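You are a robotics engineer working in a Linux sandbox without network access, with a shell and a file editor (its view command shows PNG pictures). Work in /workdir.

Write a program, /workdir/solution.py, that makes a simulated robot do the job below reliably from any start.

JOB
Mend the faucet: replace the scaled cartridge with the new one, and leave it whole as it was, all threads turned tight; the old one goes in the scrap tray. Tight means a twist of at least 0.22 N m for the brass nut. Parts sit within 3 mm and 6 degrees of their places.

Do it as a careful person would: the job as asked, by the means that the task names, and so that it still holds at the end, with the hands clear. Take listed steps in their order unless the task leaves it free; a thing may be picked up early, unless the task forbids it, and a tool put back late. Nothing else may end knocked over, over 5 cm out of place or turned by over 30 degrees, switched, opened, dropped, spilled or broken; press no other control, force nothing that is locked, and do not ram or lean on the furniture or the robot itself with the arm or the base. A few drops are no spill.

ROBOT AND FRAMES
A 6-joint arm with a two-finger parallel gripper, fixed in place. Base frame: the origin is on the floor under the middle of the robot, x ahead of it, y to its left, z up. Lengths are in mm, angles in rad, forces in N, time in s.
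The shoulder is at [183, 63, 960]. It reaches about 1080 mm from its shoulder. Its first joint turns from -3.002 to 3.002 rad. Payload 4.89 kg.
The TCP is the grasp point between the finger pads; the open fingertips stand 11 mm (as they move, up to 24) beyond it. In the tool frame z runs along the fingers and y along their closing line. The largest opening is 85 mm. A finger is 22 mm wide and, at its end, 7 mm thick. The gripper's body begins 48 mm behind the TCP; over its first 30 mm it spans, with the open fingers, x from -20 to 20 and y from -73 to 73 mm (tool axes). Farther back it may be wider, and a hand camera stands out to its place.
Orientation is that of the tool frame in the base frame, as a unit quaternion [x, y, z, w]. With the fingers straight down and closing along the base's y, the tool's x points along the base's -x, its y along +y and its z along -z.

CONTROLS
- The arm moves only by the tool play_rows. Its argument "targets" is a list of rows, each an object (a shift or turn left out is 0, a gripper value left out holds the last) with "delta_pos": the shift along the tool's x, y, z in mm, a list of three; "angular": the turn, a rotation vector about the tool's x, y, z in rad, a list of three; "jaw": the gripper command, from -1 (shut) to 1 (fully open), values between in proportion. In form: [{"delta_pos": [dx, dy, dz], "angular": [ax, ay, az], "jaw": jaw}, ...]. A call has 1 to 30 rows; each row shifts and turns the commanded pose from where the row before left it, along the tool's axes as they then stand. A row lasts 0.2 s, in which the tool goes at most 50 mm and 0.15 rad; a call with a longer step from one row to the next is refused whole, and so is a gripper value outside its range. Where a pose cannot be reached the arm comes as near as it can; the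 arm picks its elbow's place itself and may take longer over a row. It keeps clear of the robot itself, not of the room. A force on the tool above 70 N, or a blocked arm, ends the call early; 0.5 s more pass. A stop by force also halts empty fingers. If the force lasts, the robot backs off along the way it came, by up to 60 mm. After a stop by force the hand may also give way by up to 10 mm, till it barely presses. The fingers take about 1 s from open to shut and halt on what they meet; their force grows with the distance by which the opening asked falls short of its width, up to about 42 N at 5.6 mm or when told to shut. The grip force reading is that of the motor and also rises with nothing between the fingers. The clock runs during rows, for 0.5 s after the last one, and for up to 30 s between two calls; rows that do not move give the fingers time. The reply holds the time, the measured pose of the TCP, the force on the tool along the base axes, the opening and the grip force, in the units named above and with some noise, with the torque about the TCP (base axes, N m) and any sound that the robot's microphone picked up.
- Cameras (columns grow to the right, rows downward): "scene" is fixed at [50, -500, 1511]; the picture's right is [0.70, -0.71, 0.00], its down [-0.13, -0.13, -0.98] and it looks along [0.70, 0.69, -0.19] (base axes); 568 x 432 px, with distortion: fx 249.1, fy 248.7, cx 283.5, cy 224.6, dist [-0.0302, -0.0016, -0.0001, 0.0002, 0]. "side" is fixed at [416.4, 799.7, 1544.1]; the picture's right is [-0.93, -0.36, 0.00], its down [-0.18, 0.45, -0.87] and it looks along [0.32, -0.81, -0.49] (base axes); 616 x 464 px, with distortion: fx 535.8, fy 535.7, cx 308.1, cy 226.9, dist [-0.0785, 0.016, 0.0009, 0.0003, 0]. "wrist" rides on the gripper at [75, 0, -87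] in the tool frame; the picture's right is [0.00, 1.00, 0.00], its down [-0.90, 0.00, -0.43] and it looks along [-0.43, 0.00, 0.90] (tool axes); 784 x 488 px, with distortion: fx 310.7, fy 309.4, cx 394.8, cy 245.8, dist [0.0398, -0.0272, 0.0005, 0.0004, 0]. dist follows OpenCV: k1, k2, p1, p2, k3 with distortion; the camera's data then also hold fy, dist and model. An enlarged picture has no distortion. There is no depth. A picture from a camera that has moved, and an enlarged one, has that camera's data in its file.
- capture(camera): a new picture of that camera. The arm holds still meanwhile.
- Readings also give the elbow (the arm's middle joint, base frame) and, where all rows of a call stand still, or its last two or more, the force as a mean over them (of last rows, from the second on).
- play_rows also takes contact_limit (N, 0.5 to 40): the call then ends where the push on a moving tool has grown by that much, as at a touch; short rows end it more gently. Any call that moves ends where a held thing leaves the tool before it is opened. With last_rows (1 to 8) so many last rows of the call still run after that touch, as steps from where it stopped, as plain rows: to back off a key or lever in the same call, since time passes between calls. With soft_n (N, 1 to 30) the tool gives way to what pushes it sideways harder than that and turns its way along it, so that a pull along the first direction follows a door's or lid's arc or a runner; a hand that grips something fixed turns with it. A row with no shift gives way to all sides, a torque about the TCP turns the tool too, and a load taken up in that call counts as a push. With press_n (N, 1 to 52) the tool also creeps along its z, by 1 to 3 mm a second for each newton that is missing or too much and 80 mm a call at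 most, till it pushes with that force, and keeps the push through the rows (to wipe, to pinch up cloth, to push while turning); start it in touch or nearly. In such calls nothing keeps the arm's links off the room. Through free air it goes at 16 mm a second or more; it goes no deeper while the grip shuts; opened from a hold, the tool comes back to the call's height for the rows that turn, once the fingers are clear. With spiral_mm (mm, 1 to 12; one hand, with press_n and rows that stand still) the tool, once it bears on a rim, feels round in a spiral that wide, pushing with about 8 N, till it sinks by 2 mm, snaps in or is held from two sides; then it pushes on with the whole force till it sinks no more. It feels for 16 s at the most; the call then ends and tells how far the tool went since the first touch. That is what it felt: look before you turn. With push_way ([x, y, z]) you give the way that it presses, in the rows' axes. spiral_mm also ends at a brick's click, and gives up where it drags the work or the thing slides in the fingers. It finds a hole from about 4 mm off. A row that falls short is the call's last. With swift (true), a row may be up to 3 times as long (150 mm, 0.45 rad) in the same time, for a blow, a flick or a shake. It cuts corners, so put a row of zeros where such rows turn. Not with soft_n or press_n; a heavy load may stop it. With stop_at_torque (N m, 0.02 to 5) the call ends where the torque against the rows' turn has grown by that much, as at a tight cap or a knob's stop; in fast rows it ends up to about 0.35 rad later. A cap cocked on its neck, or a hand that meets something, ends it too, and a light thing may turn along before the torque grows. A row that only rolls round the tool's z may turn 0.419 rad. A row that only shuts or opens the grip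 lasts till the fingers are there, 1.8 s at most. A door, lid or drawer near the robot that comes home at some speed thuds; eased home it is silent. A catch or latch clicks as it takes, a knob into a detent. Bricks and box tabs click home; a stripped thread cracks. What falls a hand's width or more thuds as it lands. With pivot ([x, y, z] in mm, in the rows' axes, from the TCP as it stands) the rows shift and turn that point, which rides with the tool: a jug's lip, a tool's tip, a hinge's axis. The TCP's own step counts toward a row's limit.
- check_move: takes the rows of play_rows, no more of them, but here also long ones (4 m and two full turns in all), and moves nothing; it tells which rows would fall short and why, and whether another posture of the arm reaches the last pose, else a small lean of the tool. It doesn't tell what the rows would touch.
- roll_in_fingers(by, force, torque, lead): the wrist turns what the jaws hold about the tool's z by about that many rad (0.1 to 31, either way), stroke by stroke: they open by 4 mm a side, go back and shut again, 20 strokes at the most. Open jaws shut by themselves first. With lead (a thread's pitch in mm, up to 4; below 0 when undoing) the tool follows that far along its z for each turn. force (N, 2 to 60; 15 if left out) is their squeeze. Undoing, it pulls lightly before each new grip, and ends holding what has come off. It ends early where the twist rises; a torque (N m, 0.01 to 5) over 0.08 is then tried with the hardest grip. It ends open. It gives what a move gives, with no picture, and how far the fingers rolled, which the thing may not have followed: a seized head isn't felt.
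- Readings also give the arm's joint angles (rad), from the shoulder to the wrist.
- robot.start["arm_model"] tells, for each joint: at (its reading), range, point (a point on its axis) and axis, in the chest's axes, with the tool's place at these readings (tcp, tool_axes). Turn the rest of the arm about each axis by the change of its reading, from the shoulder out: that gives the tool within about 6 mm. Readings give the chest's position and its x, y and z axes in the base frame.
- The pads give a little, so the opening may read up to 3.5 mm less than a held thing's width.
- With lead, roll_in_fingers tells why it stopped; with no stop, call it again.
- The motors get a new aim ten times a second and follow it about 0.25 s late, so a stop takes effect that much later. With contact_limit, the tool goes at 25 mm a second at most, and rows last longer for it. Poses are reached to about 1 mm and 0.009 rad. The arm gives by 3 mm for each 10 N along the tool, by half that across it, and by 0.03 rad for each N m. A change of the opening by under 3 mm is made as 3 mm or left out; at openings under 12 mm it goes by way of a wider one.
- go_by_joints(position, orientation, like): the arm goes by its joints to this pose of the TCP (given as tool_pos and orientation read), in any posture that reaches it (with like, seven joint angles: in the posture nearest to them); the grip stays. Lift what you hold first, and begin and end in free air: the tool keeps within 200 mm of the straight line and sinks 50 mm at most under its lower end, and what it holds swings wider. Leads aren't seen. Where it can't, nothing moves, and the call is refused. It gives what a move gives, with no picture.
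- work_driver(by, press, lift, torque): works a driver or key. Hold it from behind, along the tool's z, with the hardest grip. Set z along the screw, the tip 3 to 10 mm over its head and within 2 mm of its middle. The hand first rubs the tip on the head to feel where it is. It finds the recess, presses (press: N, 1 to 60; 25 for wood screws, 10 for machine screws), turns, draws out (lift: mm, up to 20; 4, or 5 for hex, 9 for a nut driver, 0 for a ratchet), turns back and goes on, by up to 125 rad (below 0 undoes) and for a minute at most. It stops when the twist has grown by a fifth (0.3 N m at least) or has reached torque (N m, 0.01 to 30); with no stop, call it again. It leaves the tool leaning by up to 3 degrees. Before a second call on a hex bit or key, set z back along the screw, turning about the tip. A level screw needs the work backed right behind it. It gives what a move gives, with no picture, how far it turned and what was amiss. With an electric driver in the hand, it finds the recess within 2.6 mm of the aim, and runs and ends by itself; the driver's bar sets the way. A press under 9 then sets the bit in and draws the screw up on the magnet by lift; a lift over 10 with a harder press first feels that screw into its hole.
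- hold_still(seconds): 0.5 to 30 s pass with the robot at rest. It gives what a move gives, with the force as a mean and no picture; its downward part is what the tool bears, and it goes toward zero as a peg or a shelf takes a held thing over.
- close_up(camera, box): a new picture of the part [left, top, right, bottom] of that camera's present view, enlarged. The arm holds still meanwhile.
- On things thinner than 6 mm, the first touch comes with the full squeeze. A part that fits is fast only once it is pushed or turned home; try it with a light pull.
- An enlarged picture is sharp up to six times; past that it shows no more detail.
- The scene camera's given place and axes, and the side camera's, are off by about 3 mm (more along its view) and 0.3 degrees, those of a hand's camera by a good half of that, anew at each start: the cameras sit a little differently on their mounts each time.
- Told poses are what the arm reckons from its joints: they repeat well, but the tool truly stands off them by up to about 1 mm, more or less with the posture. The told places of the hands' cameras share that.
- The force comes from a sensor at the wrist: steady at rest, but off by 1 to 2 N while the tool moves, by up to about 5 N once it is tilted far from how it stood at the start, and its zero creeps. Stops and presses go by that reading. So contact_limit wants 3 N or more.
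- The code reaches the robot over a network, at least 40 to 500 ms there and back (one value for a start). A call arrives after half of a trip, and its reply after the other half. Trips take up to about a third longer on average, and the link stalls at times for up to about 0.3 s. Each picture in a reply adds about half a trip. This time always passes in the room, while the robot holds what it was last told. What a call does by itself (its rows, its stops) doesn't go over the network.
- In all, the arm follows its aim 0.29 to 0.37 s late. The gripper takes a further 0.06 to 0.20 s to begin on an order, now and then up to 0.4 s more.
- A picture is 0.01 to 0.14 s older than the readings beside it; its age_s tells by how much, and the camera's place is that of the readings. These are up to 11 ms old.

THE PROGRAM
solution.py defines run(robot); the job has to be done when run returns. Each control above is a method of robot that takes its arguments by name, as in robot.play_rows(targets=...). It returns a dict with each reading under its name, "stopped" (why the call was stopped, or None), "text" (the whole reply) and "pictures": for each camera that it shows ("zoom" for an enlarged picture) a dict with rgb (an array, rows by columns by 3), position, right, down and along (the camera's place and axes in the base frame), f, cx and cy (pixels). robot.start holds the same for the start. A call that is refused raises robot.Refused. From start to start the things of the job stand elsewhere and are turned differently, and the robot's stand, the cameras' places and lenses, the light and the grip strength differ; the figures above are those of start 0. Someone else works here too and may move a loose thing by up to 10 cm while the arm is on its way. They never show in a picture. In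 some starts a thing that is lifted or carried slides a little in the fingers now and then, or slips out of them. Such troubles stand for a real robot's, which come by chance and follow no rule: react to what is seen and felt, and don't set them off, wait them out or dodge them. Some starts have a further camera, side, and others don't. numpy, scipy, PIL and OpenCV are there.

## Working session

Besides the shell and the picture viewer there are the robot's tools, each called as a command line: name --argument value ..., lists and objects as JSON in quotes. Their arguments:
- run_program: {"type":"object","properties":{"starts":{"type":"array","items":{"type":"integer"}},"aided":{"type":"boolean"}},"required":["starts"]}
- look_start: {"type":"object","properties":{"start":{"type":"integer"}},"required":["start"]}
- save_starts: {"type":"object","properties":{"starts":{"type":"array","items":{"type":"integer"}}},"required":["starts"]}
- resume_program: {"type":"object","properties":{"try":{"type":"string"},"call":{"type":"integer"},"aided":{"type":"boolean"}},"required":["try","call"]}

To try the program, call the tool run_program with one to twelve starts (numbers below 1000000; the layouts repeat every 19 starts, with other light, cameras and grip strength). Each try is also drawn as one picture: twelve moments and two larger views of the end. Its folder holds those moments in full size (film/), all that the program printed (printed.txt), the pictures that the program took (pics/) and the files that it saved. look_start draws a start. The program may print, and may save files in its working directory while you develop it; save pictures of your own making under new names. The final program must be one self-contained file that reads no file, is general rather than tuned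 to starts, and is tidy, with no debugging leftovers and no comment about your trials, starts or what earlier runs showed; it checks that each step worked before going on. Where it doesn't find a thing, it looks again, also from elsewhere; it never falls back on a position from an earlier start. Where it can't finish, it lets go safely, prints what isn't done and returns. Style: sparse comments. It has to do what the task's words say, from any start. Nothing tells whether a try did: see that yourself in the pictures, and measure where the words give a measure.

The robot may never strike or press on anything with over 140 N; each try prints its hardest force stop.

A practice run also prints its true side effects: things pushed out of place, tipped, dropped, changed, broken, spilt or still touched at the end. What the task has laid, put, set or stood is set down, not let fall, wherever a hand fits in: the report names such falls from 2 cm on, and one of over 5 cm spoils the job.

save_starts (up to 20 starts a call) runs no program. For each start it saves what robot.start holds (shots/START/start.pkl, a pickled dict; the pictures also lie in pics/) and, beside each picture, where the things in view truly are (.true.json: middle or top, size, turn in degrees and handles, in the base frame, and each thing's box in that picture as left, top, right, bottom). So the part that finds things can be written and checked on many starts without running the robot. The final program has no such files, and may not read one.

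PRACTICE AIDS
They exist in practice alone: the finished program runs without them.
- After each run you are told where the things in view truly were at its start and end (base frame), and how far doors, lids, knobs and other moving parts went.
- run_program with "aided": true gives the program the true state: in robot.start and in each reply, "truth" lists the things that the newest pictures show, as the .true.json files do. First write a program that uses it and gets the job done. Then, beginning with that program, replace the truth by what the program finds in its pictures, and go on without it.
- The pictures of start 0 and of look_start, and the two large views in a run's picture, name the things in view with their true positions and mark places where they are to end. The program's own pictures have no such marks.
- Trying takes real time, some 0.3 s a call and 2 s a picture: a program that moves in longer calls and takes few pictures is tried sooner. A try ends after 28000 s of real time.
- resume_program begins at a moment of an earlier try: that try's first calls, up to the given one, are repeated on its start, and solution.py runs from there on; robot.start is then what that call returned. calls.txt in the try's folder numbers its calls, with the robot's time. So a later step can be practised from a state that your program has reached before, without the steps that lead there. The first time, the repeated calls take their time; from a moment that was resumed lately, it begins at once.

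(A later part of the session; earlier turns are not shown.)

```bash
cd /workdir; cut -c1-190 runs/023_start0/log.txt | head -230
```

```text
 > survey
   #1 6r  t=2.0 p=[460.6, -331.2, 1290.1] F=[0.7, -0.3, 0.5] Tz=0.01 op=85.1 gf=0.0 j6=-0.295 
        TRUE new cartridge [738.0, -242.0, 917.0] yaw 56.0 tilt 0 [880.0, 954.0]
        TRUE faucet dome [815.0, -70.0, 990.0] yaw -90.0 tilt 0 [974.0, 1006.0]
        TRUE faucet lever [815.0, -37.0, 1034.0] yaw -90.0 tilt 0 [1015.0, 1052.0]
        TRUE scaled cartridge [815.0, -70.0, 995.0] yaw -90.0 tilt 0 [958.0, 1032.0]
   #2 picture 0
   #3 10r  t=5.5 p=[578.9, -40.0, 1289.3] F=[1.0, -0.3, 0.2] Tz=0.03 op=85.1 gf=0.1 j6=-0.286 
   #4 picture 1
   > measure_faucet (view, [[368.4 299.8]
 [366.9 291.7]]) [ 812.3  -71.4 1040. ] -4.68
     #5 7r  t=8.3 p=[733.1, 46.0, 1209.5] F=[0.5, 0.2, 0.0] Tz=0.0 op=85.1 gf=0.2 j6=-0.003 
     #6 picture 2
     < solve_mount ([-0.1  0.1  0.7 -0.  -0.   0. ], [ 816.1  -71.9 1040.6], -4.71) 0.0s
     #7 5r  t=10.9 p=[757.0, -67.1, 1131.0] F=[0.4, -0.1, -0.8] Tz=0.01 op=85.1 gf=0.0 j6=-0.002 
     #8 picture 3
     < solve_mount ([-0.2  0.8  1.1 -0.   0.   0. ], [ 816.7  -70.3 1042.2], -4.71) 0.0s
     #9 19r  t=16.1 p=[816.7, -71.0, 1081.4] F=[0.3, 0.1, 0.4] Tz=0.02 op=85.1 gf=0.0 j6=2.606 
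     #10 picture 4
     < solve_mount ([-1.8 -0.8  0.8 -0.   0.   0. ], [ 814.7  -71.2 1042.1], -4.70) 0.0s
     #11 12r  t=20.0 p=[814.5, -71.9, 1081.6] F=[0.3, -0.1, 0.3] Tz=0.01 op=85.1 gf=0.2 j6=1.002 
     #12 picture 5
     < solve_mount ([-2.  -1.1  2.6 -0.   0.   0. ], [ 814.5  -71.1 1040. ], -4.70) 0.0s
     #13 12r  t=23.9 p=[814.7, -71.6, 1079.1] F=[-0.1, -0.3, -0.1] Tz=0.01 op=85.1 gf=0.0 j6=-0.55 
     #14 picture 6
     < solve_mount ([-1.7 -0.7  1.7 -0.   0.   0. ], [ 814.6  -71.2 1041.2], -4.71) 0.0s
     #15 12r  t=27.7 p=[814.7, -71.4, 1079.8] F=[0.1, 0.3, -0.2] Tz=0.01 op=85.1 gf=0.0 j6=-2.101 
     #16 picture 7
     < solve_mount ([-1.6 -0.7  1.4 -0.   0.   0. ], [ 814.7  -71.2 1041.6], -4.71) 0.0s
     #17 1r  t=30.6 p=[814.7, -71.4, 1079.9] F=[0.2, 0.2, 0.0] Tz=0.01 op=0.0 gf=34.1 j6=-2.1 ['mean force: [0.26, 0.19, -0.1]']
     #18 16r {'contact_limit': 4} t=34.1 p=[815.0, -71.3, 1065.5] F=[0.2, -0.3, 0.3] Tz=0.01 op=0.0 gf=33.6 j6=-2.1 ['stopped in row 13: the force on the tool changed by as much as was ask']
     < solve_mount ([-1.6 -0.9  1.9 -0.   0.   0. ], [ 814.7  -71.2 1040.9], -4.71) 0.0s
     #19 1r  t=35.2 p=[814.6, -71.3, 1085.6] F=[0.6, -0.2, -0.1] Tz=0.0 op=0.0 gf=33.7 j6=-2.1 
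     #20 1r  t=37.6 p=[814.6, -71.3, 1085.4] F=[0.2, -0.1, -0.3] Tz=0.0 op=85.1 gf=0.1 j6=-2.1 ['mean force: [0.44, -0.22, -0.34]']
   < measure_faucet <[814.7 -71.2 880.4] tilt 0 yaw 90.2> 0.3s
   #21 1r  t=39.0 p=[814.5, -71.3, 1101.0] F=[0.0, -0.1, -0.3] Tz=-0.01 op=85.1 gf=0.0 j6=-2.1 
   #22 16r  t=43.1 p=[543.2, -191.5, 1290.7] F=[0.7, -0.3, -0.1] Tz=0.0 op=85.1 gf=0.0 j6=-0.288 
   #23 picture 8
   #24 9r  t=46.4 p=[571.2, 95.4, 1290.3] F=[0.6, -0.8, -0.5] Tz=0.04 op=85.1 gf=0.0 j6=-0.288 
   #25 picture 9
   > find_tray
     #26 5r  t=48.9 p=[578.1, -48.9, 1290.2] F=[0.5, -0.1, 0.3] Tz=0.03 op=85.1 gf=0.1 j6=-0.295 
     #27 picture 10
   > search new cartridge
     > examine new cartridge [ 731.7 -238.1  880.4] 1.57
       #28 11r  t=52.5 p=[673.7, -297.3, 1084.8] F=[0.4, 0.3, 0.1] Tz=0.03 op=85.1 gf=0.1 j6=-0.002 
       #29 picture 11
       #30 5r  t=55.0 p=[724.0, -155.9, 1085.3] F=[0.5, 0.3, 0.1] Tz=0.01 op=85.1 gf=0.1 j6=0.003 
       #31 picture 12
       < locate (0.69, <[ 737.  -242.8  880.2] tilt 0 yaw 0.5>) 1.1s
     < examine <[ 737.  -242.8  880.2] tilt 0 yaw 0.5> 1.1s
 > remove lever
   > pick lever
     > inspect lever
       #32 1r  t=57.8 p=[723.8, -155.9, 1109.9] F=[0.4, 0.5, -0.5] Tz=0.01 op=85.1 gf=0.0 j6=0.003 
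       #33 4r  t=59.5 p=[795.4, -69.4, 1109.6] F=[0.4, 0.2, -0.1] Tz=0.0 op=85.1 gf=0.0 j6=-0.002 
       #34 1r  t=60.7 p=[795.5, -69.0, 1088.7] F=[0.6, 0.2, 0.5] Tz=0.03 op=85.1 gf=0.1 j6=-0.002 
       #35 picture 13
       < slab_motion <[ 0. -0.  0.] tilt 0 yaw -0.0> 0.0s
         fit (0.57, <[ 814.8  -71.2 1015. ] tilt 0 yaw 90.2>) expected 
     < inspect <[ 814.7  -71.2 1015.4] tilt 0 yaw 90.2> 0.3s
     > choose_hold lever <[ 814.7  -71.2 1015.4] tilt 0 yaw 90.2> False
     < choose_hold <[ 0.   0.  25.5] tilt 180 yaw 0.0> 0.0s
     #36 1r  t=63.1 p=[795.4, -69.0, 1088.6] F=[0.4, 0.5, 0.8] Tz=0.03 op=52.5 gf=0.0 j6=-0.002 ['mean force: [0.37, 0.35, 0.77]']
     #37 1r  t=64.4 p=[795.2, -69.1, 1118.9] F=[0.2, 0.3, 0.1] Tz=-0.01 op=52.5 gf=0.1 j6=-0.002 
     #38 10r  t=67.3 p=[814.4, -71.3, 1118.5] F=[0.0, 0.8, 0.1] Tz=0.01 op=52.5 gf=0.1 j6=1.299 
     #39 1r  t=68.5 p=[814.1, -71.1, 1096.1] F=[-0.1, -0.2, 0.2] Tz=0.01 op=52.5 gf=0.0 j6=1.297 
     #40 12r {'contact_limit': 7} t=71.8 p=[814.3, -71.1, 1040.8] F=[0.8, 0.2, 0.2] Tz=0.02 op=52.5 gf=0.0 j6=1.297 
     > work_loose lever
       #41 1r  t=74.2 p=[815.1, -71.1, 1041.4] F=[3.2, -1.0, 2.2] Tz=0.04 op=39.9 gf=41.2 j6=1.297 ['mean force: [2.87, -0.8, 1.56]']
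       #42 21r {'contact_limit': 40} t=79.4 p=[814.5, -71.2, 1082.5] F=[-0.4, 0.3, -0.6] Tz=0.0 op=39.9 gf=40.7 j6=1.297 ['heard: pop']
            TRUE faucet lever [815.0, -36.0, 1075.0] yaw -90.0 tilt 0 [1057.0, 1094.0]
     #43 1r  t=81.2 p=[814.6, -71.3, 1082.4] F=[-0.1, 0.4, -0.8] Tz=-0.01 op=39.9 gf=21.9 j6=1.297 ['mean force: [-0.11, 0.36, -0.71]']
   > put_down [(378, 3)]
     #44 23r  t=87.3 p=[866.7, -234.2, 1075.7] F=[0.5, 0.6, -0.7] Tz=0.02 op=39.9 gf=21.9 j6=-2.012 
          TRUE faucet lever [867.0, -269.0, 1068.0] yaw 90.0 tilt 0 [1050.0, 1087.0]
     #45 4r  t=89.0 p=[874.6, -236.0, 960.0] F=[0.3, 0.5, -0.9] Tz=0.02 op=39.9 gf=22.1 j6=-2.014 
          TRUE faucet lever [875.0, -271.0, 953.0] yaw 90.0 tilt 0 [934.0, 972.0]
     > check_hold
       #46 picture 14
         fit (0.49, <[ 874.6 -237.1  934. ] tilt 0 yaw -89.8>) expected <[ 874.6 -236.   934.5] tilt 0 yaw -89.8>
     #47 1r  t=90.7 p=[874.9, -236.1, 951.0] F=[0.3, 0.2, -0.5] Tz=0.03 op=39.9 gf=22.3 j6=-2.014 
          TRUE faucet lever [875.0, -271.0, 944.0] yaw 90.0 tilt 0 [925.0, 962.0]
     #48 25r {'contact_limit': 4} t=95.9 p=[875.0, -235.9, 905.8] F=[0.7, 0.7, 0.6] Tz=0.02 op=39.9 gf=22.5 j6=-2.014 ['stopped in row 22: the force on the tool changed by as much as was ask
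          TRUE faucet lever [875.0, -271.0, 899.0] yaw 90.0 tilt 0 [880.0, 917.0]
     > release
       #49 1r  t=97.5 p=[875.0, -235.9, 905.8] F=[0.1, 0.7, 0.4] Tz=0.03 op=52.5 gf=0.0 j6=-2.014 ['mean force: [0.36, 0.75, 0.2]']
       #50 4r  t=99.2 p=[875.3, -235.9, 961.4] F=[0.1, 0.3, 0.0] Tz=-0.01 op=52.5 gf=0.1 j6=-2.014 
     > confirm lever
       #51 picture 15
         fit (0.68, <[ 875.  -237.9  880.3] tilt 0 yaw -89.7>) expected 
     < confirm True 0.2s
 > remove dome
   > pick dome
     > inspect dome
       #52 4r  t=101.8 p=[869.9, -234.3, 1071.5] F=[0.5, -0.1, 0.1] Tz=0.0 op=52.5 gf=0.1 j6=-2.016 
       #53 14r  t=105.6 p=[795.5, -69.0, 1088.7] F=[0.3, 0.4, 0.1] Tz=-0.01 op=52.5 gf=0.1 j6=0.0 
       #54 1r  t=107.4 p=[795.6, -69.1, 1088.8] F=[0.2, 0.3, 0.2] Tz=-0.01 op=85.1 gf=0.0 j6=-0.002 ['mean force: [0.24, 0.25, 0.17]']
            TRUE brass nut [815.0, -70.0, 987.0] yaw -90.0 tilt 0 [976.0, 999.0]
       #55 picture 16
       < slab_motion <[-0.1  0.2  0. ] tilt 0 yaw -0.0> 0.0s
         fit (0.40, <[814.3 -71.8 973.1] tilt 1 yaw 89.8>) expected 
     < inspect <[814.5 -71.2 974.4] tilt 0 yaw 89.8> 0.3s
     > choose_hold dome <[814.5 -71.2 974.4] tilt 0 yaw 89.8> False
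     < choose_hold <[ 0.   0.  25.1] tilt 180 yaw 60.0> 0.1s
     #56 1r  t=109.7 p=[795.0, -69.8, 1088.8] F=[0.2, 0.5, -0.1] Tz=0.0 op=67.3 gf=0.0 j6=-0.002 ['mean force: [0.26, 0.34, -0.02]']
     #57 2r  t=111.1 p=[814.5, -71.3, 1067.7] F=[0.5, 0.4, 0.3] Tz=0.02 op=67.3 gf=0.1 j6=0.253 
     #58 1r  t=112.2 p=[814.8, -71.6, 1054.1] F=[0.1, -0.1, 0.0] Tz=0.05 op=67.3 gf=0.1 j6=0.251 
     #59 11r {'contact_limit': 7} t=115.4 p=[815.0, -71.6, 999.8] F=[0.4, -0.1, 0.4] Tz=0.03 op=67.3 gf=0.0 j6=0.251 
     > work_loose dome
       #60 1r  t=117.0 p=[815.0, -71.5, 1000.3] F=[1.1, 0.2, 2.7] Tz=0.01 op=54.5 gf=19.9 j6=0.253 ['mean force: [0.86, 0.12, 1.02]']
       #61 21r {'contact_limit': 40} t=122.1 p=[814.7, -71.6, 1041.7] F=[0.7, 0.1, -0.5] Tz=0.0 op=54.5 gf=19.7 j6=0.253 
            TRUE faucet dome [815.0, -71.0, 1032.0] yaw -90.0 tilt 0 [1016.0, 1048.0]
     #62 1r  t=123.3 p=[814.7, -71.6, 1041.6] F=[0.7, 0.4, -0.5] Tz=0.0 op=54.5 gf=20.6 j6=0.253 ['mean force: [0.79, 0.29, -0.45]']
   > put_down [(378, 3)]
     #63 2r  t=125.2 p=[814.5, -71.1, 1075.2] F=[1.0, 0.4, -1.0] Tz=0.01 op=54.5 gf=19.9 j6=0.253 
          TRUE faucet dome [814.0, -71.0, 1065.0] yaw -90.0 tilt 0 [1049.0, 1081.0]
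     #64 11r  t=128.3 p=[783.8, -401.1, 1074.9] F=[0.1, 0.5, -1.0] Tz=0.02 op=54.5 gf=19.7 j6=-0.143 
          TRUE faucet dome [784.0, -401.0, 1065.0] yaw -90.0 tilt 0 [1049.0, 1081.0]
     #65 4r  t=130.1 p=[784.3, -401.4, 960.4] F=[1.0, 0.5, -0.5] Tz=0.03 op=54.5 gf=19.8 j6=-0.145 
          TRUE faucet dome [784.0, -401.0, 950.0] yaw -90.0 tilt 0 [934.0, 967.0]
     > check_hold
       #66 picture 17
         fit (0.43, <[ 783.7 -401.6  933.2] tilt 0 yaw 90.0>) expected <[ 784.2 -401.4  935.3] tilt 0 yaw 90.0>
     #67 1r  t=131.8 p=[784.8, -401.0, 950.7] F=[0.8, 0.3, -0.4] Tz=0.02 op=54.5 gf=19.5 j6=-0.143 
          TRUE faucet dome [784.0, -400.0, 941.0] yaw -89.0 tilt 1 [924.0, 957.0]
     #68 25r {'contact_limit': 4} t=136.7 p=[784.5, -400.7, 906.2] F=[0.3, -0.1, 0.5] Tz=0.03 op=54.5 gf=19.5 j6=-0.143 ['stopped in row 21: the force on the tool changed by as much as was a
          TRUE faucet dome [784.0, -400.0, 896.0] yaw -89.0 tilt 0 [880.0, 912.0]
     > release
       #69 1r  t=138.0 p=[784.5, -400.7, 906.2] F=[0.3, -0.2, 0.1] Tz=0.02 op=66.7 gf=0.0 j6=-0.143 ['mean force: [0.24, -0.07, 0.21]']
       #70 4r  t=139.8 p=[784.4, -400.9, 961.9] F=[0.2, 0.0, 0.1] Tz=0.01 op=66.7 gf=0.0 j6=-0.143 
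     > confirm dome
       #71 picture 18
         fit (0.68, <[ 783.2 -400.8  880.2] tilt 0 yaw 89.8>) expected 
     < confirm True 0.2s
 > remove brass nut
   > pick brass nut
     > inspect brass nut
       #72 4r  t=142.3 p=[784.0, -400.0, 1066.8] F=[0.2, 0.1, -0.2] Tz=0.0 op=66.3 gf=0.1 j6=-0.143 
       #73 11r  t=145.5 p=[793.9, -69.7, 1089.5] F=[0.1, -0.1, 0.5] Tz=0.02 op=66.3 gf=0.0 j6=-0.002 
       #74 1r  t=147.1 p=[794.5, -69.6, 1089.5] F=[-0.3, -0.1, 0.2] Tz=0.03 op=85.1 gf=0.0 j6=-0.002 ['mean force: [-0.32, -0.12, 0.19]']
       #75 picture 19
       < slab_motion <[-0.2 -0.1  0. ] tilt 0 yaw -0.0> 0.0s
         fit (0.69, <[814.4 -71.5 975.7] tilt 0 yaw 119.9>) expected 
     < inspect <[814.6 -71.4 976.4] tilt 0 yaw 119.9> 0.4s
     > choose_hold brass nut <[814.6 -71.4 976.4] tilt 0 yaw 119.9> False
     < choose_hold <[ 0.   0.  25.5] tilt 180 yaw 45.0> 0.1s
     #76 1r  t=149.4 p=[794.5, -69.6, 1089.4] F=[-0.3, -0.2, 0.2] Tz=0.03 op=58.4 gf=0.1 j6=-0.002 ['mean force: [-0.3, -0.09, 0.14]']
     #77 1r  t=150.6 p=[814.4, -71.6, 1070.5] F=[0.1, 0.6, -0.7] Tz=0.02 op=58.4 gf=0.1 j6=-0.007 
     #78 1r  t=151.8 p=[814.6, -71.9, 1057.1] F=[0.4, 0.1, 0.7] Tz=0.04 op=58.4 gf=0.1 j6=-0.007 
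     #79 12r {'contact_limit': 7} t=155.1 p=[814.8, -72.2, 1002.2] F=[0.5, 0.0, 0.2] Tz=0.03 op=58.4 gf=0.1 j6=-0.003 
     > work_loose brass nut
       #80 1r  t=157.5 p=[815.1, -70.5, 1002.8] F=[1.3, 3.8, 1.2] Tz=0.07 op=46.5 gf=41.3 j6=-0.005 ['mean force: [0.55, 2.81, 1.61]']
       > unscrew
         #81 19r  t=162.3 p=[814.7, -70.4, 1003.6] F=[2.6, 5.7, -4.6] Tz=0.01 op=46.5 gf=41.1 j6=-2.62 
              TRUE brass nut [815.0, -70.0, 988.0] yaw 60.0 tilt 0 [977.0, 1000.0]
         #82 16r {'contact_limit': 5} t=163.8 p=[814.7, -70.4, 1003.6] F=[1.5, 5.4, 0.8] Tz=0.05 op=46.5 gf=41.6 j6=-2.623 ['stopped in row 3: the force on the tool changed by as much as was
         #83 1r  t=165.9 p=[814.8, -70.4, 1003.6] F=[0.7, 0.4, 0.0] Tz=0.03 op=58.7 gf=0.0 j6=-2.623 ['mean force: [0.74, 0.46, 0.04]']
         #84 1r  t=167.1 p=[814.7, -73.0, 1002.6] F=[0.6, 0.7, 0.0] Tz=0.04 op=58.7 gf=0.0 j6=-2.625 
         #85 14r  t=170.8 p=[814.6, -72.9, 1003.1] F=[0.5, 0.0, 0.0] Tz=0.03 op=58.7 gf=0.0 j6=2.615 
         #86 1r  t=173.3 p=[814.1, -70.6, 1003.7] F=[-0.2, 2.8, 0.5] Tz=-0.02 op=46.5 gf=41.6 j6=2.611 ['mean force: [-1.02, 4.0, 1.58]']
         #87 30r  t=180.2 p=[815.2, -69.7, 1005.1] F=[1.9, 8.1, -1.3] Tz=-0.03 op=46.5 gf=41.5 j6=-1.511 
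              TRUE brass nut [815.0, -70.0, 989.0] yaw -64.0 tilt 0 [978.0, 1001.0]
         #88 8r  t=182.8 p=[814.4, -70.0, 1005.5] F=[-1.3, 8.2, -1.8] Tz=0.0 op=46.5 gf=41.5 j6=-2.615 
              TRUE brass nut [815.0, -70.0, 990.0] yaw -1.0 tilt 0 [978.0, 1001.0]
         #89 15r {'contact_limit': 5} t=184.2 p=[814.5, -70.0, 1005.4] F=[0.7, 3.9, -0.3] Tz=-0.01 op=46.5 gf=41.2 j6=-2.615 ['stopped in row 3: the force on the tool changed by as much as w
         #90 1r  t=185.8 p=[814.1, -72.7, 1005.4] F=[0.5, 0.2, 0.2] Tz=0.01 op=58.7 gf=0.1 j6=-2.618 ['mean force: [0.66, 1.11, -0.13]']
         #91 1r  t=186.9 p=[815.0, -74.9, 1004.3] F=[0.7, 0.3, 0.2] Tz=0.02 op=58.7 gf=0.1 j6=-2.62 
         #92 14r  t=190.7 p=[814.7, -74.6, 1004.2] F=[0.5, 0.3, 0.2] Tz=0.03 op=58.7 gf=0.1 j6=2.623 
         #93 1r  t=193.1 p=[814.0, -70.8, 1005.8] F=[-2.3, 7.6, 1.3] Tz=-0.01 op=46.5 gf=40.9 j6=2.621 ['mean force: [-1.75, 6.38, 1.35]']
         #94 30r  t=200.1 p=[815.1, -69.6, 1007.1] F=[3.1, 11.4, -1.0] Tz=-0.03 op=46.5 gf=40.6 j6=-1.51 
              TRUE brass nut [815.0, -70.0, 991.0] yaw -124.0 tilt 0 [980.0, 1003.0]
         #95 8r  t=202.6 p=[814.3, -69.7, 1007.3] F=[-0.3, 13.4, -1.8] Tz=0.0 op=46.5 gf=41.2 j6=-2.609 
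              TRUE brass nut [815.0, -70.0, 991.0] yaw -61.0 tilt 0 [980.0, 1003.0]
         #96 15r {'contact_limit': 5} t=204.0 p=[814.3, -69.7, 1007.4] F=[0.5, 0.9, -0.7] Tz=0.02 op=46.5 gf=41.5 j6=-2.609 ['stopped in row 3: the force on the tool changed by as much as wa
         #97 1r  t=205.6 p=[814.3, -69.7, 1007.4] F=[0.8, 0.1, -0.5] Tz=0.03 op=58.7 gf=0.0 j6=-2.609 ['mean force: [0.7, -0.02, -0.19]']
         #98 1r  t=206.7 p=[815.0, -72.1, 1006.4] F=[0.6, 0.7, 0.2] Tz=0.02 op=58.7 gf=0.0 j6=-2.611 
         #99 14r  t=210.5 p=[814.7, -71.9, 1006.8] F=[0.4, -0.2, -0.4] Tz=0.01 op=58.7 gf=0.1 j6=2.627 
         #100 1r  t=212.7 p=[814.3, -70.6, 1006.8] F=[-0.1, 4.0, 1.7] Tz=0.0 op=46.5 gf=41.1 j6=2.625 ['mean force: [-0.03, 3.17, 1.09]']
         #101 30r  t=219.6 p=[815.1, -69.9, 1008.0] F=[2.5, 4.7, -1.3] Tz=-0.03 op=46.5 gf=41.4 j6=-1.515 
              TRUE brass nut [815.0, -70.0, 993.0] yaw 176.0 tilt 0 [981.0, 1004.0]
         #102 8r  t=222.2 p=[814.6, -70.1, 1008.3] F=[0.2, 3.7, -4.2] Tz=-0.01 op=46.5 gf=41.7 j6=-2.618 
              TRUE brass nut [815.0, -70.0, 993.0] yaw -121.0 tilt 0 [982.0, 1005.0]
         #103 15r {'contact_limit': 5} t=223.7 p=[814.6, -70.1, 1008.3] F=[-0.1, 3.3, -0.9] Tz=0.0 op=46.5 gf=41.3 j6=-2.618 ['stopped in row 3: the force on the tool changed by as much as w
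         #104 1r  t=225.7 p=[814.6, -70.1, 1008.3] F=[0.2, 0.0, 0.0] Tz=0.02 op=58.7 gf=0.0 j6=-2.618 ['mean force: [0.26, 0.28, -0.25]']
         #105 1r  t=226.8 p=[814.6, -73.0, 1008.6] F=[0.1, 0.4, -0.5] Tz=0.02 op=58.7 gf=0.1 j6=-2.621 
         #106 14r  t=230.6 p=[814.6, -72.8, 1007.7] F=[0.9, 0.0, 0.0] Tz=0.0 op=58.7 gf=0.1 j6=2.618 
         #107 1r  t=233.0 p=[814.1, -70.9, 1008.3] F=[-3.8, 6.9, 1.2] Tz=0.02 op=46.5 gf=41.6 j6=2.615 ['mean force: [-1.16, 3.96, 0.22]']
         #108 30r  t=240.2 p=[815.1, -71.0, 1010.5] F=[1.1, 4.6, -0.4] Tz=-0.01 op=46.5 gf=41.3 j6=-1.52 
              TRUE brass nut [815.0, -71.0, 996.0] yaw 116.0 tilt 0 [984.0, 1007.0]
         #109 8r  t=242.7 p=[814.6, -71.3, 1011.2] F=[-0.8, 5.7, -0.1] Tz=0.01 op=46.5 gf=41.3 j6=-2.623 
              TRUE brass nut [815.0, -72.0, 996.0] yaw 180.0 tilt 0 [985.0, 1008.0]
         #110 15r {'contact_limit': 5} t=246.7 p=[814.5, -73.5, 1041.4] F=[0.4, 0.4, -1.1] Tz=0.01 op=46.5 gf=41.2 j6=-2.623 
              TRUE brass nut [815.0, -74.0, 1026.0] yaw 179.0 tilt 0 [1015.0, 1038.0]
              TRUE scaled cartridge [815.0, -71.0, 995.0] yaw -89.0 tilt 1 [958.0, 1033.0]
     #111 1r  t=248.5 p=[814.6, -73.4, 1041.2] F=[0.4, 0.5, -1.0] Tz=-0.01 op=46.5 gf=20.9 j6=-2.623 ['mean force: [0.31, 0.41, -1.03]']
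   > put_down [(378, 3)]
     #112 2r  t=250.4 p=[814.7, -73.5, 1076.0] F=[0.7, -0.1, -0.8] Tz=0.01 op=46.5 gf=21.3 j6=-2.623 
          TRUE brass nut [815.0, -74.0, 1061.0] yaw 179.0 tilt 0 [1049.0, 1073.0]
     #113 23r  t=256.0 p=[754.8, -471.6, 1075.5] F=[0.6, -0.5, -1.0] Tz=0.02 op=46.5 gf=21.4 j6=0.03 
          TRUE brass nut [754.0, -471.0, 1060.0] yaw 0.0 tilt 0 [1049.0, 1072.0]
     #114 4r  t=257.8 p=[785.0, -491.8, 961.0] F=[0.1, 0.1, -1.1] Tz=0.03 op=46.5 gf=21.8 j6=0.035 
          TRUE brass nut [785.0, -491.0, 946.0] yaw 0.0 tilt 0 [934.0, 958.0]
     > check_hold
       #115 picture 20
         fit (0.49, <[ 785.  -492.4  933.1] tilt 1 yaw 89.9>) expected <[ 785.1 -491.8  935.5] tilt 0 yaw 90.0>
     #116 1r  t=259.4 p=[784.8, -492.1, 951.3] F=[0.3, 0.4, -0.5] Tz=0.04 op=46.5 gf=22.3 j6=0.035 
          TRUE brass nut [784.0, -491.0, 936.0] yaw 0.0 tilt 0 [924.0, 948.0]
     #117 25r {'contact_limit': 4} t=264.5 p=[784.9, -492.0, 906.7] F=[0.9, 0.0, -0.1] Tz=0.05 op=46.5 gf=21.7 j6=0.035 ['stopped in row 21: the force on the tool changed by as much as was a
          TRUE brass nut [784.0, -491.0, 892.0] yaw 0.0 tilt 0 [880.0, 903.0]
     > release
       #118 1r  t=266.1 p=[784.9, -491.9, 906.6] F=[0.5, 0.2, -0.3] Tz=0.03 op=58.7 gf=0.0 j6=0.035 ['mean force: [0.65, 0.15, -0.15]']
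       #119 4r  t=267.9 p=[784.7, -491.4, 960.9] F=[0.2, -0.3, 0.0] Tz=0.0 op=58.7 gf=0.1 j6=0.035 
     > confirm brass nut
       #120 picture 21
         fit (0.76, <[ 783.7 -491.7  880.3] tilt 0 yaw 90.0>) expected 
     < confirm True 0.2s
 > scrap scaled cartridge
   > find_tray
     #121 2r  t=269.9 p=[782.9, -491.2, 994.7] F=[0.2, 0.4, -0.6] Tz=0.0 op=58.7 gf=0.0 j6=0.035 
     #122 24r  t=275.7 p=[555.2, 163.1, 1289.6] F=[0.7, -0.8, -0.4] Tz=0.07 op=58.7 gf=0.1 j6=-0.281 
     #123 1r  t=277.4 p=[555.4, 162.9, 1289.6] F=[0.5, -0.8, -0.4] Tz=0.08 op=84.8 gf=0.0 j6=-0.283 ['mean force: [0.57, -0.78, -0.38]']
     #124 picture 22
   > pick scaled cartridge
     > inspect scaled cartridge
       #125 13r  t=281.6 p=[795.5, -69.5, 1087.2] F=[0.4, 0.4, -0.3] Tz=0.02 op=84.8 gf=0.1 j6=-0.003 
       #126 picture 23
       < slab_motion <[-0.1  0.   0. ] tilt 0 yaw -0.0> 0.0s
         fit (0.54, <[814.5 -72.1 958. ] tilt 1 yaw 90.0>) expected 
     < inspect <[814.6 -71.5 958.4] tilt 0 yaw 90.0> 0.4s
```

```bash
cd /workdir && ls && wc -l src/*.py && cat mk.sh && cat harness.py
```

```text
__pycache__
aided1.py
core.py
dev.py
dv.py
dv2.py
exp_drop.py
exp_geo.py
harness.py
last.sh
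lay.py
lib.py
mk.sh
mont.py
mounts.pkl
my
ortho.py
ov.py
pics
runs
shots
show.py
solution.py
src
start0
t1.py
t10.py
t11.py
t12.py
t13.py
t14.py
t15.py
t16.py
t2.py
t3.py
t4.py
t5.py
t6.py
t7.py
t8.py
t9.py
tune.py
vis.py
  215 src/a_geo.py
  145 src/b_vis.py
  111 src/c_det.py
  112 src/d_arm.py
  124 src/e_room.py
  417 src/f_job.py
 1124 total
cat src/[a-z]_*.py > core.py
import sys; sys.path.insert(0,'/workdir')
import core, numpy as np, pickle, functools, traceback, time
from core import *
np.set_printoptions(suppress=True,precision=1,linewidth=200)
LOG=open('log.txt','w'); DATA=[]; STACK=[]; J=[]
def log(*a): print('  '*len(STACK),*a,file=LOG,flush=True)
NAMES={'faucet lever':LEVER,'faucet dome':DOME,'brass nut':NUT,'scaled cartridge':OLD,'new cartridge':NEW}
def fmt(x):
    if isinstance(x,Part): return x.name
    if isinstance(x,Pose):
        return f'<{x.pos} tilt {np.degrees(x.tilt):.0f} yaw {np.degrees(heading(x.axes[:,0])):.1f}>' if x.pos.ndim==1 else '<poses>'
    if isinstance(x,np.ndarray): return str(x) if x.size<7 else f'[{x.shape}]'
    if isinstance(x,(tuple,list)): return '('+', '.join(map(fmt,x[:4]))+')'
    if isinstance(x,float): return f'{x:.2f}'
    if isinstance(x,View): return 'view'
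    return str(x)[:40]
class Spy:
    def __init__(s,r): s._r=r; s.start=r.start; s.Refused=r.Refused; s.truth={}; s.n=0
    def __getattr__(s,k):
        f=getattr(s._r,k)
        def call(**kw):
            s.n+=1; r=f(**kw)
            if 'tool_pos' in r and k=='play_rows':
                ex=[l[:70] for l in r['text'].split('\n') if l.startswith(('stopped','heard','mean f','row','note','felt','the ','It','it')) or 'reach' in l]
                o={a:b for a,b in kw.items() if a!='targets'}
                log(f"#{s.n} {len(kw['targets'])}r {o or ''} t={r['clock']} p={r['tool_pos']} F={r['wrist_force']} Tz={r['torque'][2]} op={r['opening']} gf={r['grasp_force']} j6={r['joint angles'][-1]}",ex or '')
                if 'spiral_mm' in kw: log(r['text'])
            T={t['name']:t for t in r.get('truth',[]) if 'centre' in t and 'size' in t}
            for n,t in T.items():
                o=s.truth.get(n)
                if n in NAMES and (o is None or np.abs(np.subtract(o['centre'],t['centre'])).max()>1 or abs(o['yaw']-t['yaw'])>1 or o['tilt']!=t['tilt']):
                    log('     TRUE',n,t['centre'],'yaw',t['yaw'],'tilt',t['tilt'],t['foot_top_z'])
            s.truth.update(T)
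            if r.get('pictures') and k in('capture','close_up'):
                j=J[0] if J else None
                DATA.append(dict(tag='/'.join(STACK),n=s.n,pic=list(r['pictures'].values())[0],truth=T,mount=j and j.arm.mount,
                   tool=j and (j.arm.pose.pos,j.arm.pose.axes),faucet=j and j.room and (j.room.faucet.pos,j.room.faucet.axes)))
                log(f'#{s.n} picture {len(DATA)-1}')
            return r
        return call
def trace(owner,name,method=True,quiet=False):
    f=getattr(owner,name)
    @functools.wraps(f)
    def g(*a,**k):
        if not quiet: log('>',name,*map(fmt,a[method:]))
        STACK.append(name+''.join(':'+x.name for x in a if isinstance(x,Part))); t=time.process_time()
        try: r=f(*a,**k)
        except Exception as e:
            STACK.pop(); log('!',name,repr(e)); raise
        STACK.pop()
        if r is not None: log('<',name,fmt(r),f'{time.process_time()-t:.1f}s')
        return r
    setattr(owner,name,g)
for n in 'survey measure_faucet find_tray inspect confirm examine search pick work_loose unscrew screw_on tighten put_down insert press_home remove scrap fit let_go check_hold release nudge'.split():
    if hasattr(Fitter,n): trace(Fitter,n)
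trace(Room,'choose_hold'); trace(core,'locate',False,True); trace(core,'slab_motion',False,True); trace(core,'solve_mount',False,True); trace(core,'changed_spots',False,True)
_best=core.best
def best2(scored,count=1):
    r=_best(scored,count)
    if STACK and STACK[-1].split(':')[0] in('inspect','confirm','check_hold') and r and isinstance(r[0][1],Pose):
        log('  fit',fmt(r[0]),'expected',fmt(J[0].held_pose) if J[0].held else '')
    return r
core.best=best2
_init=Fitter.__init__
def init(s,r): _init(s,r); J[:]=[s]
Fitter.__init__=init
def save():
    for e in DATA:
        if e['pic'] is not None and not isinstance(e['pic']['rgb'],bytes): e['pic']=dict(e['pic'])
    pickle.dump(DATA,open('data.pkl','wb'))
def run(robot,main=None):
    try: (main or core.run)(Spy(robot))
    except Exception: traceback.print_exc(file=sys.stdout)
    finally: save()
```

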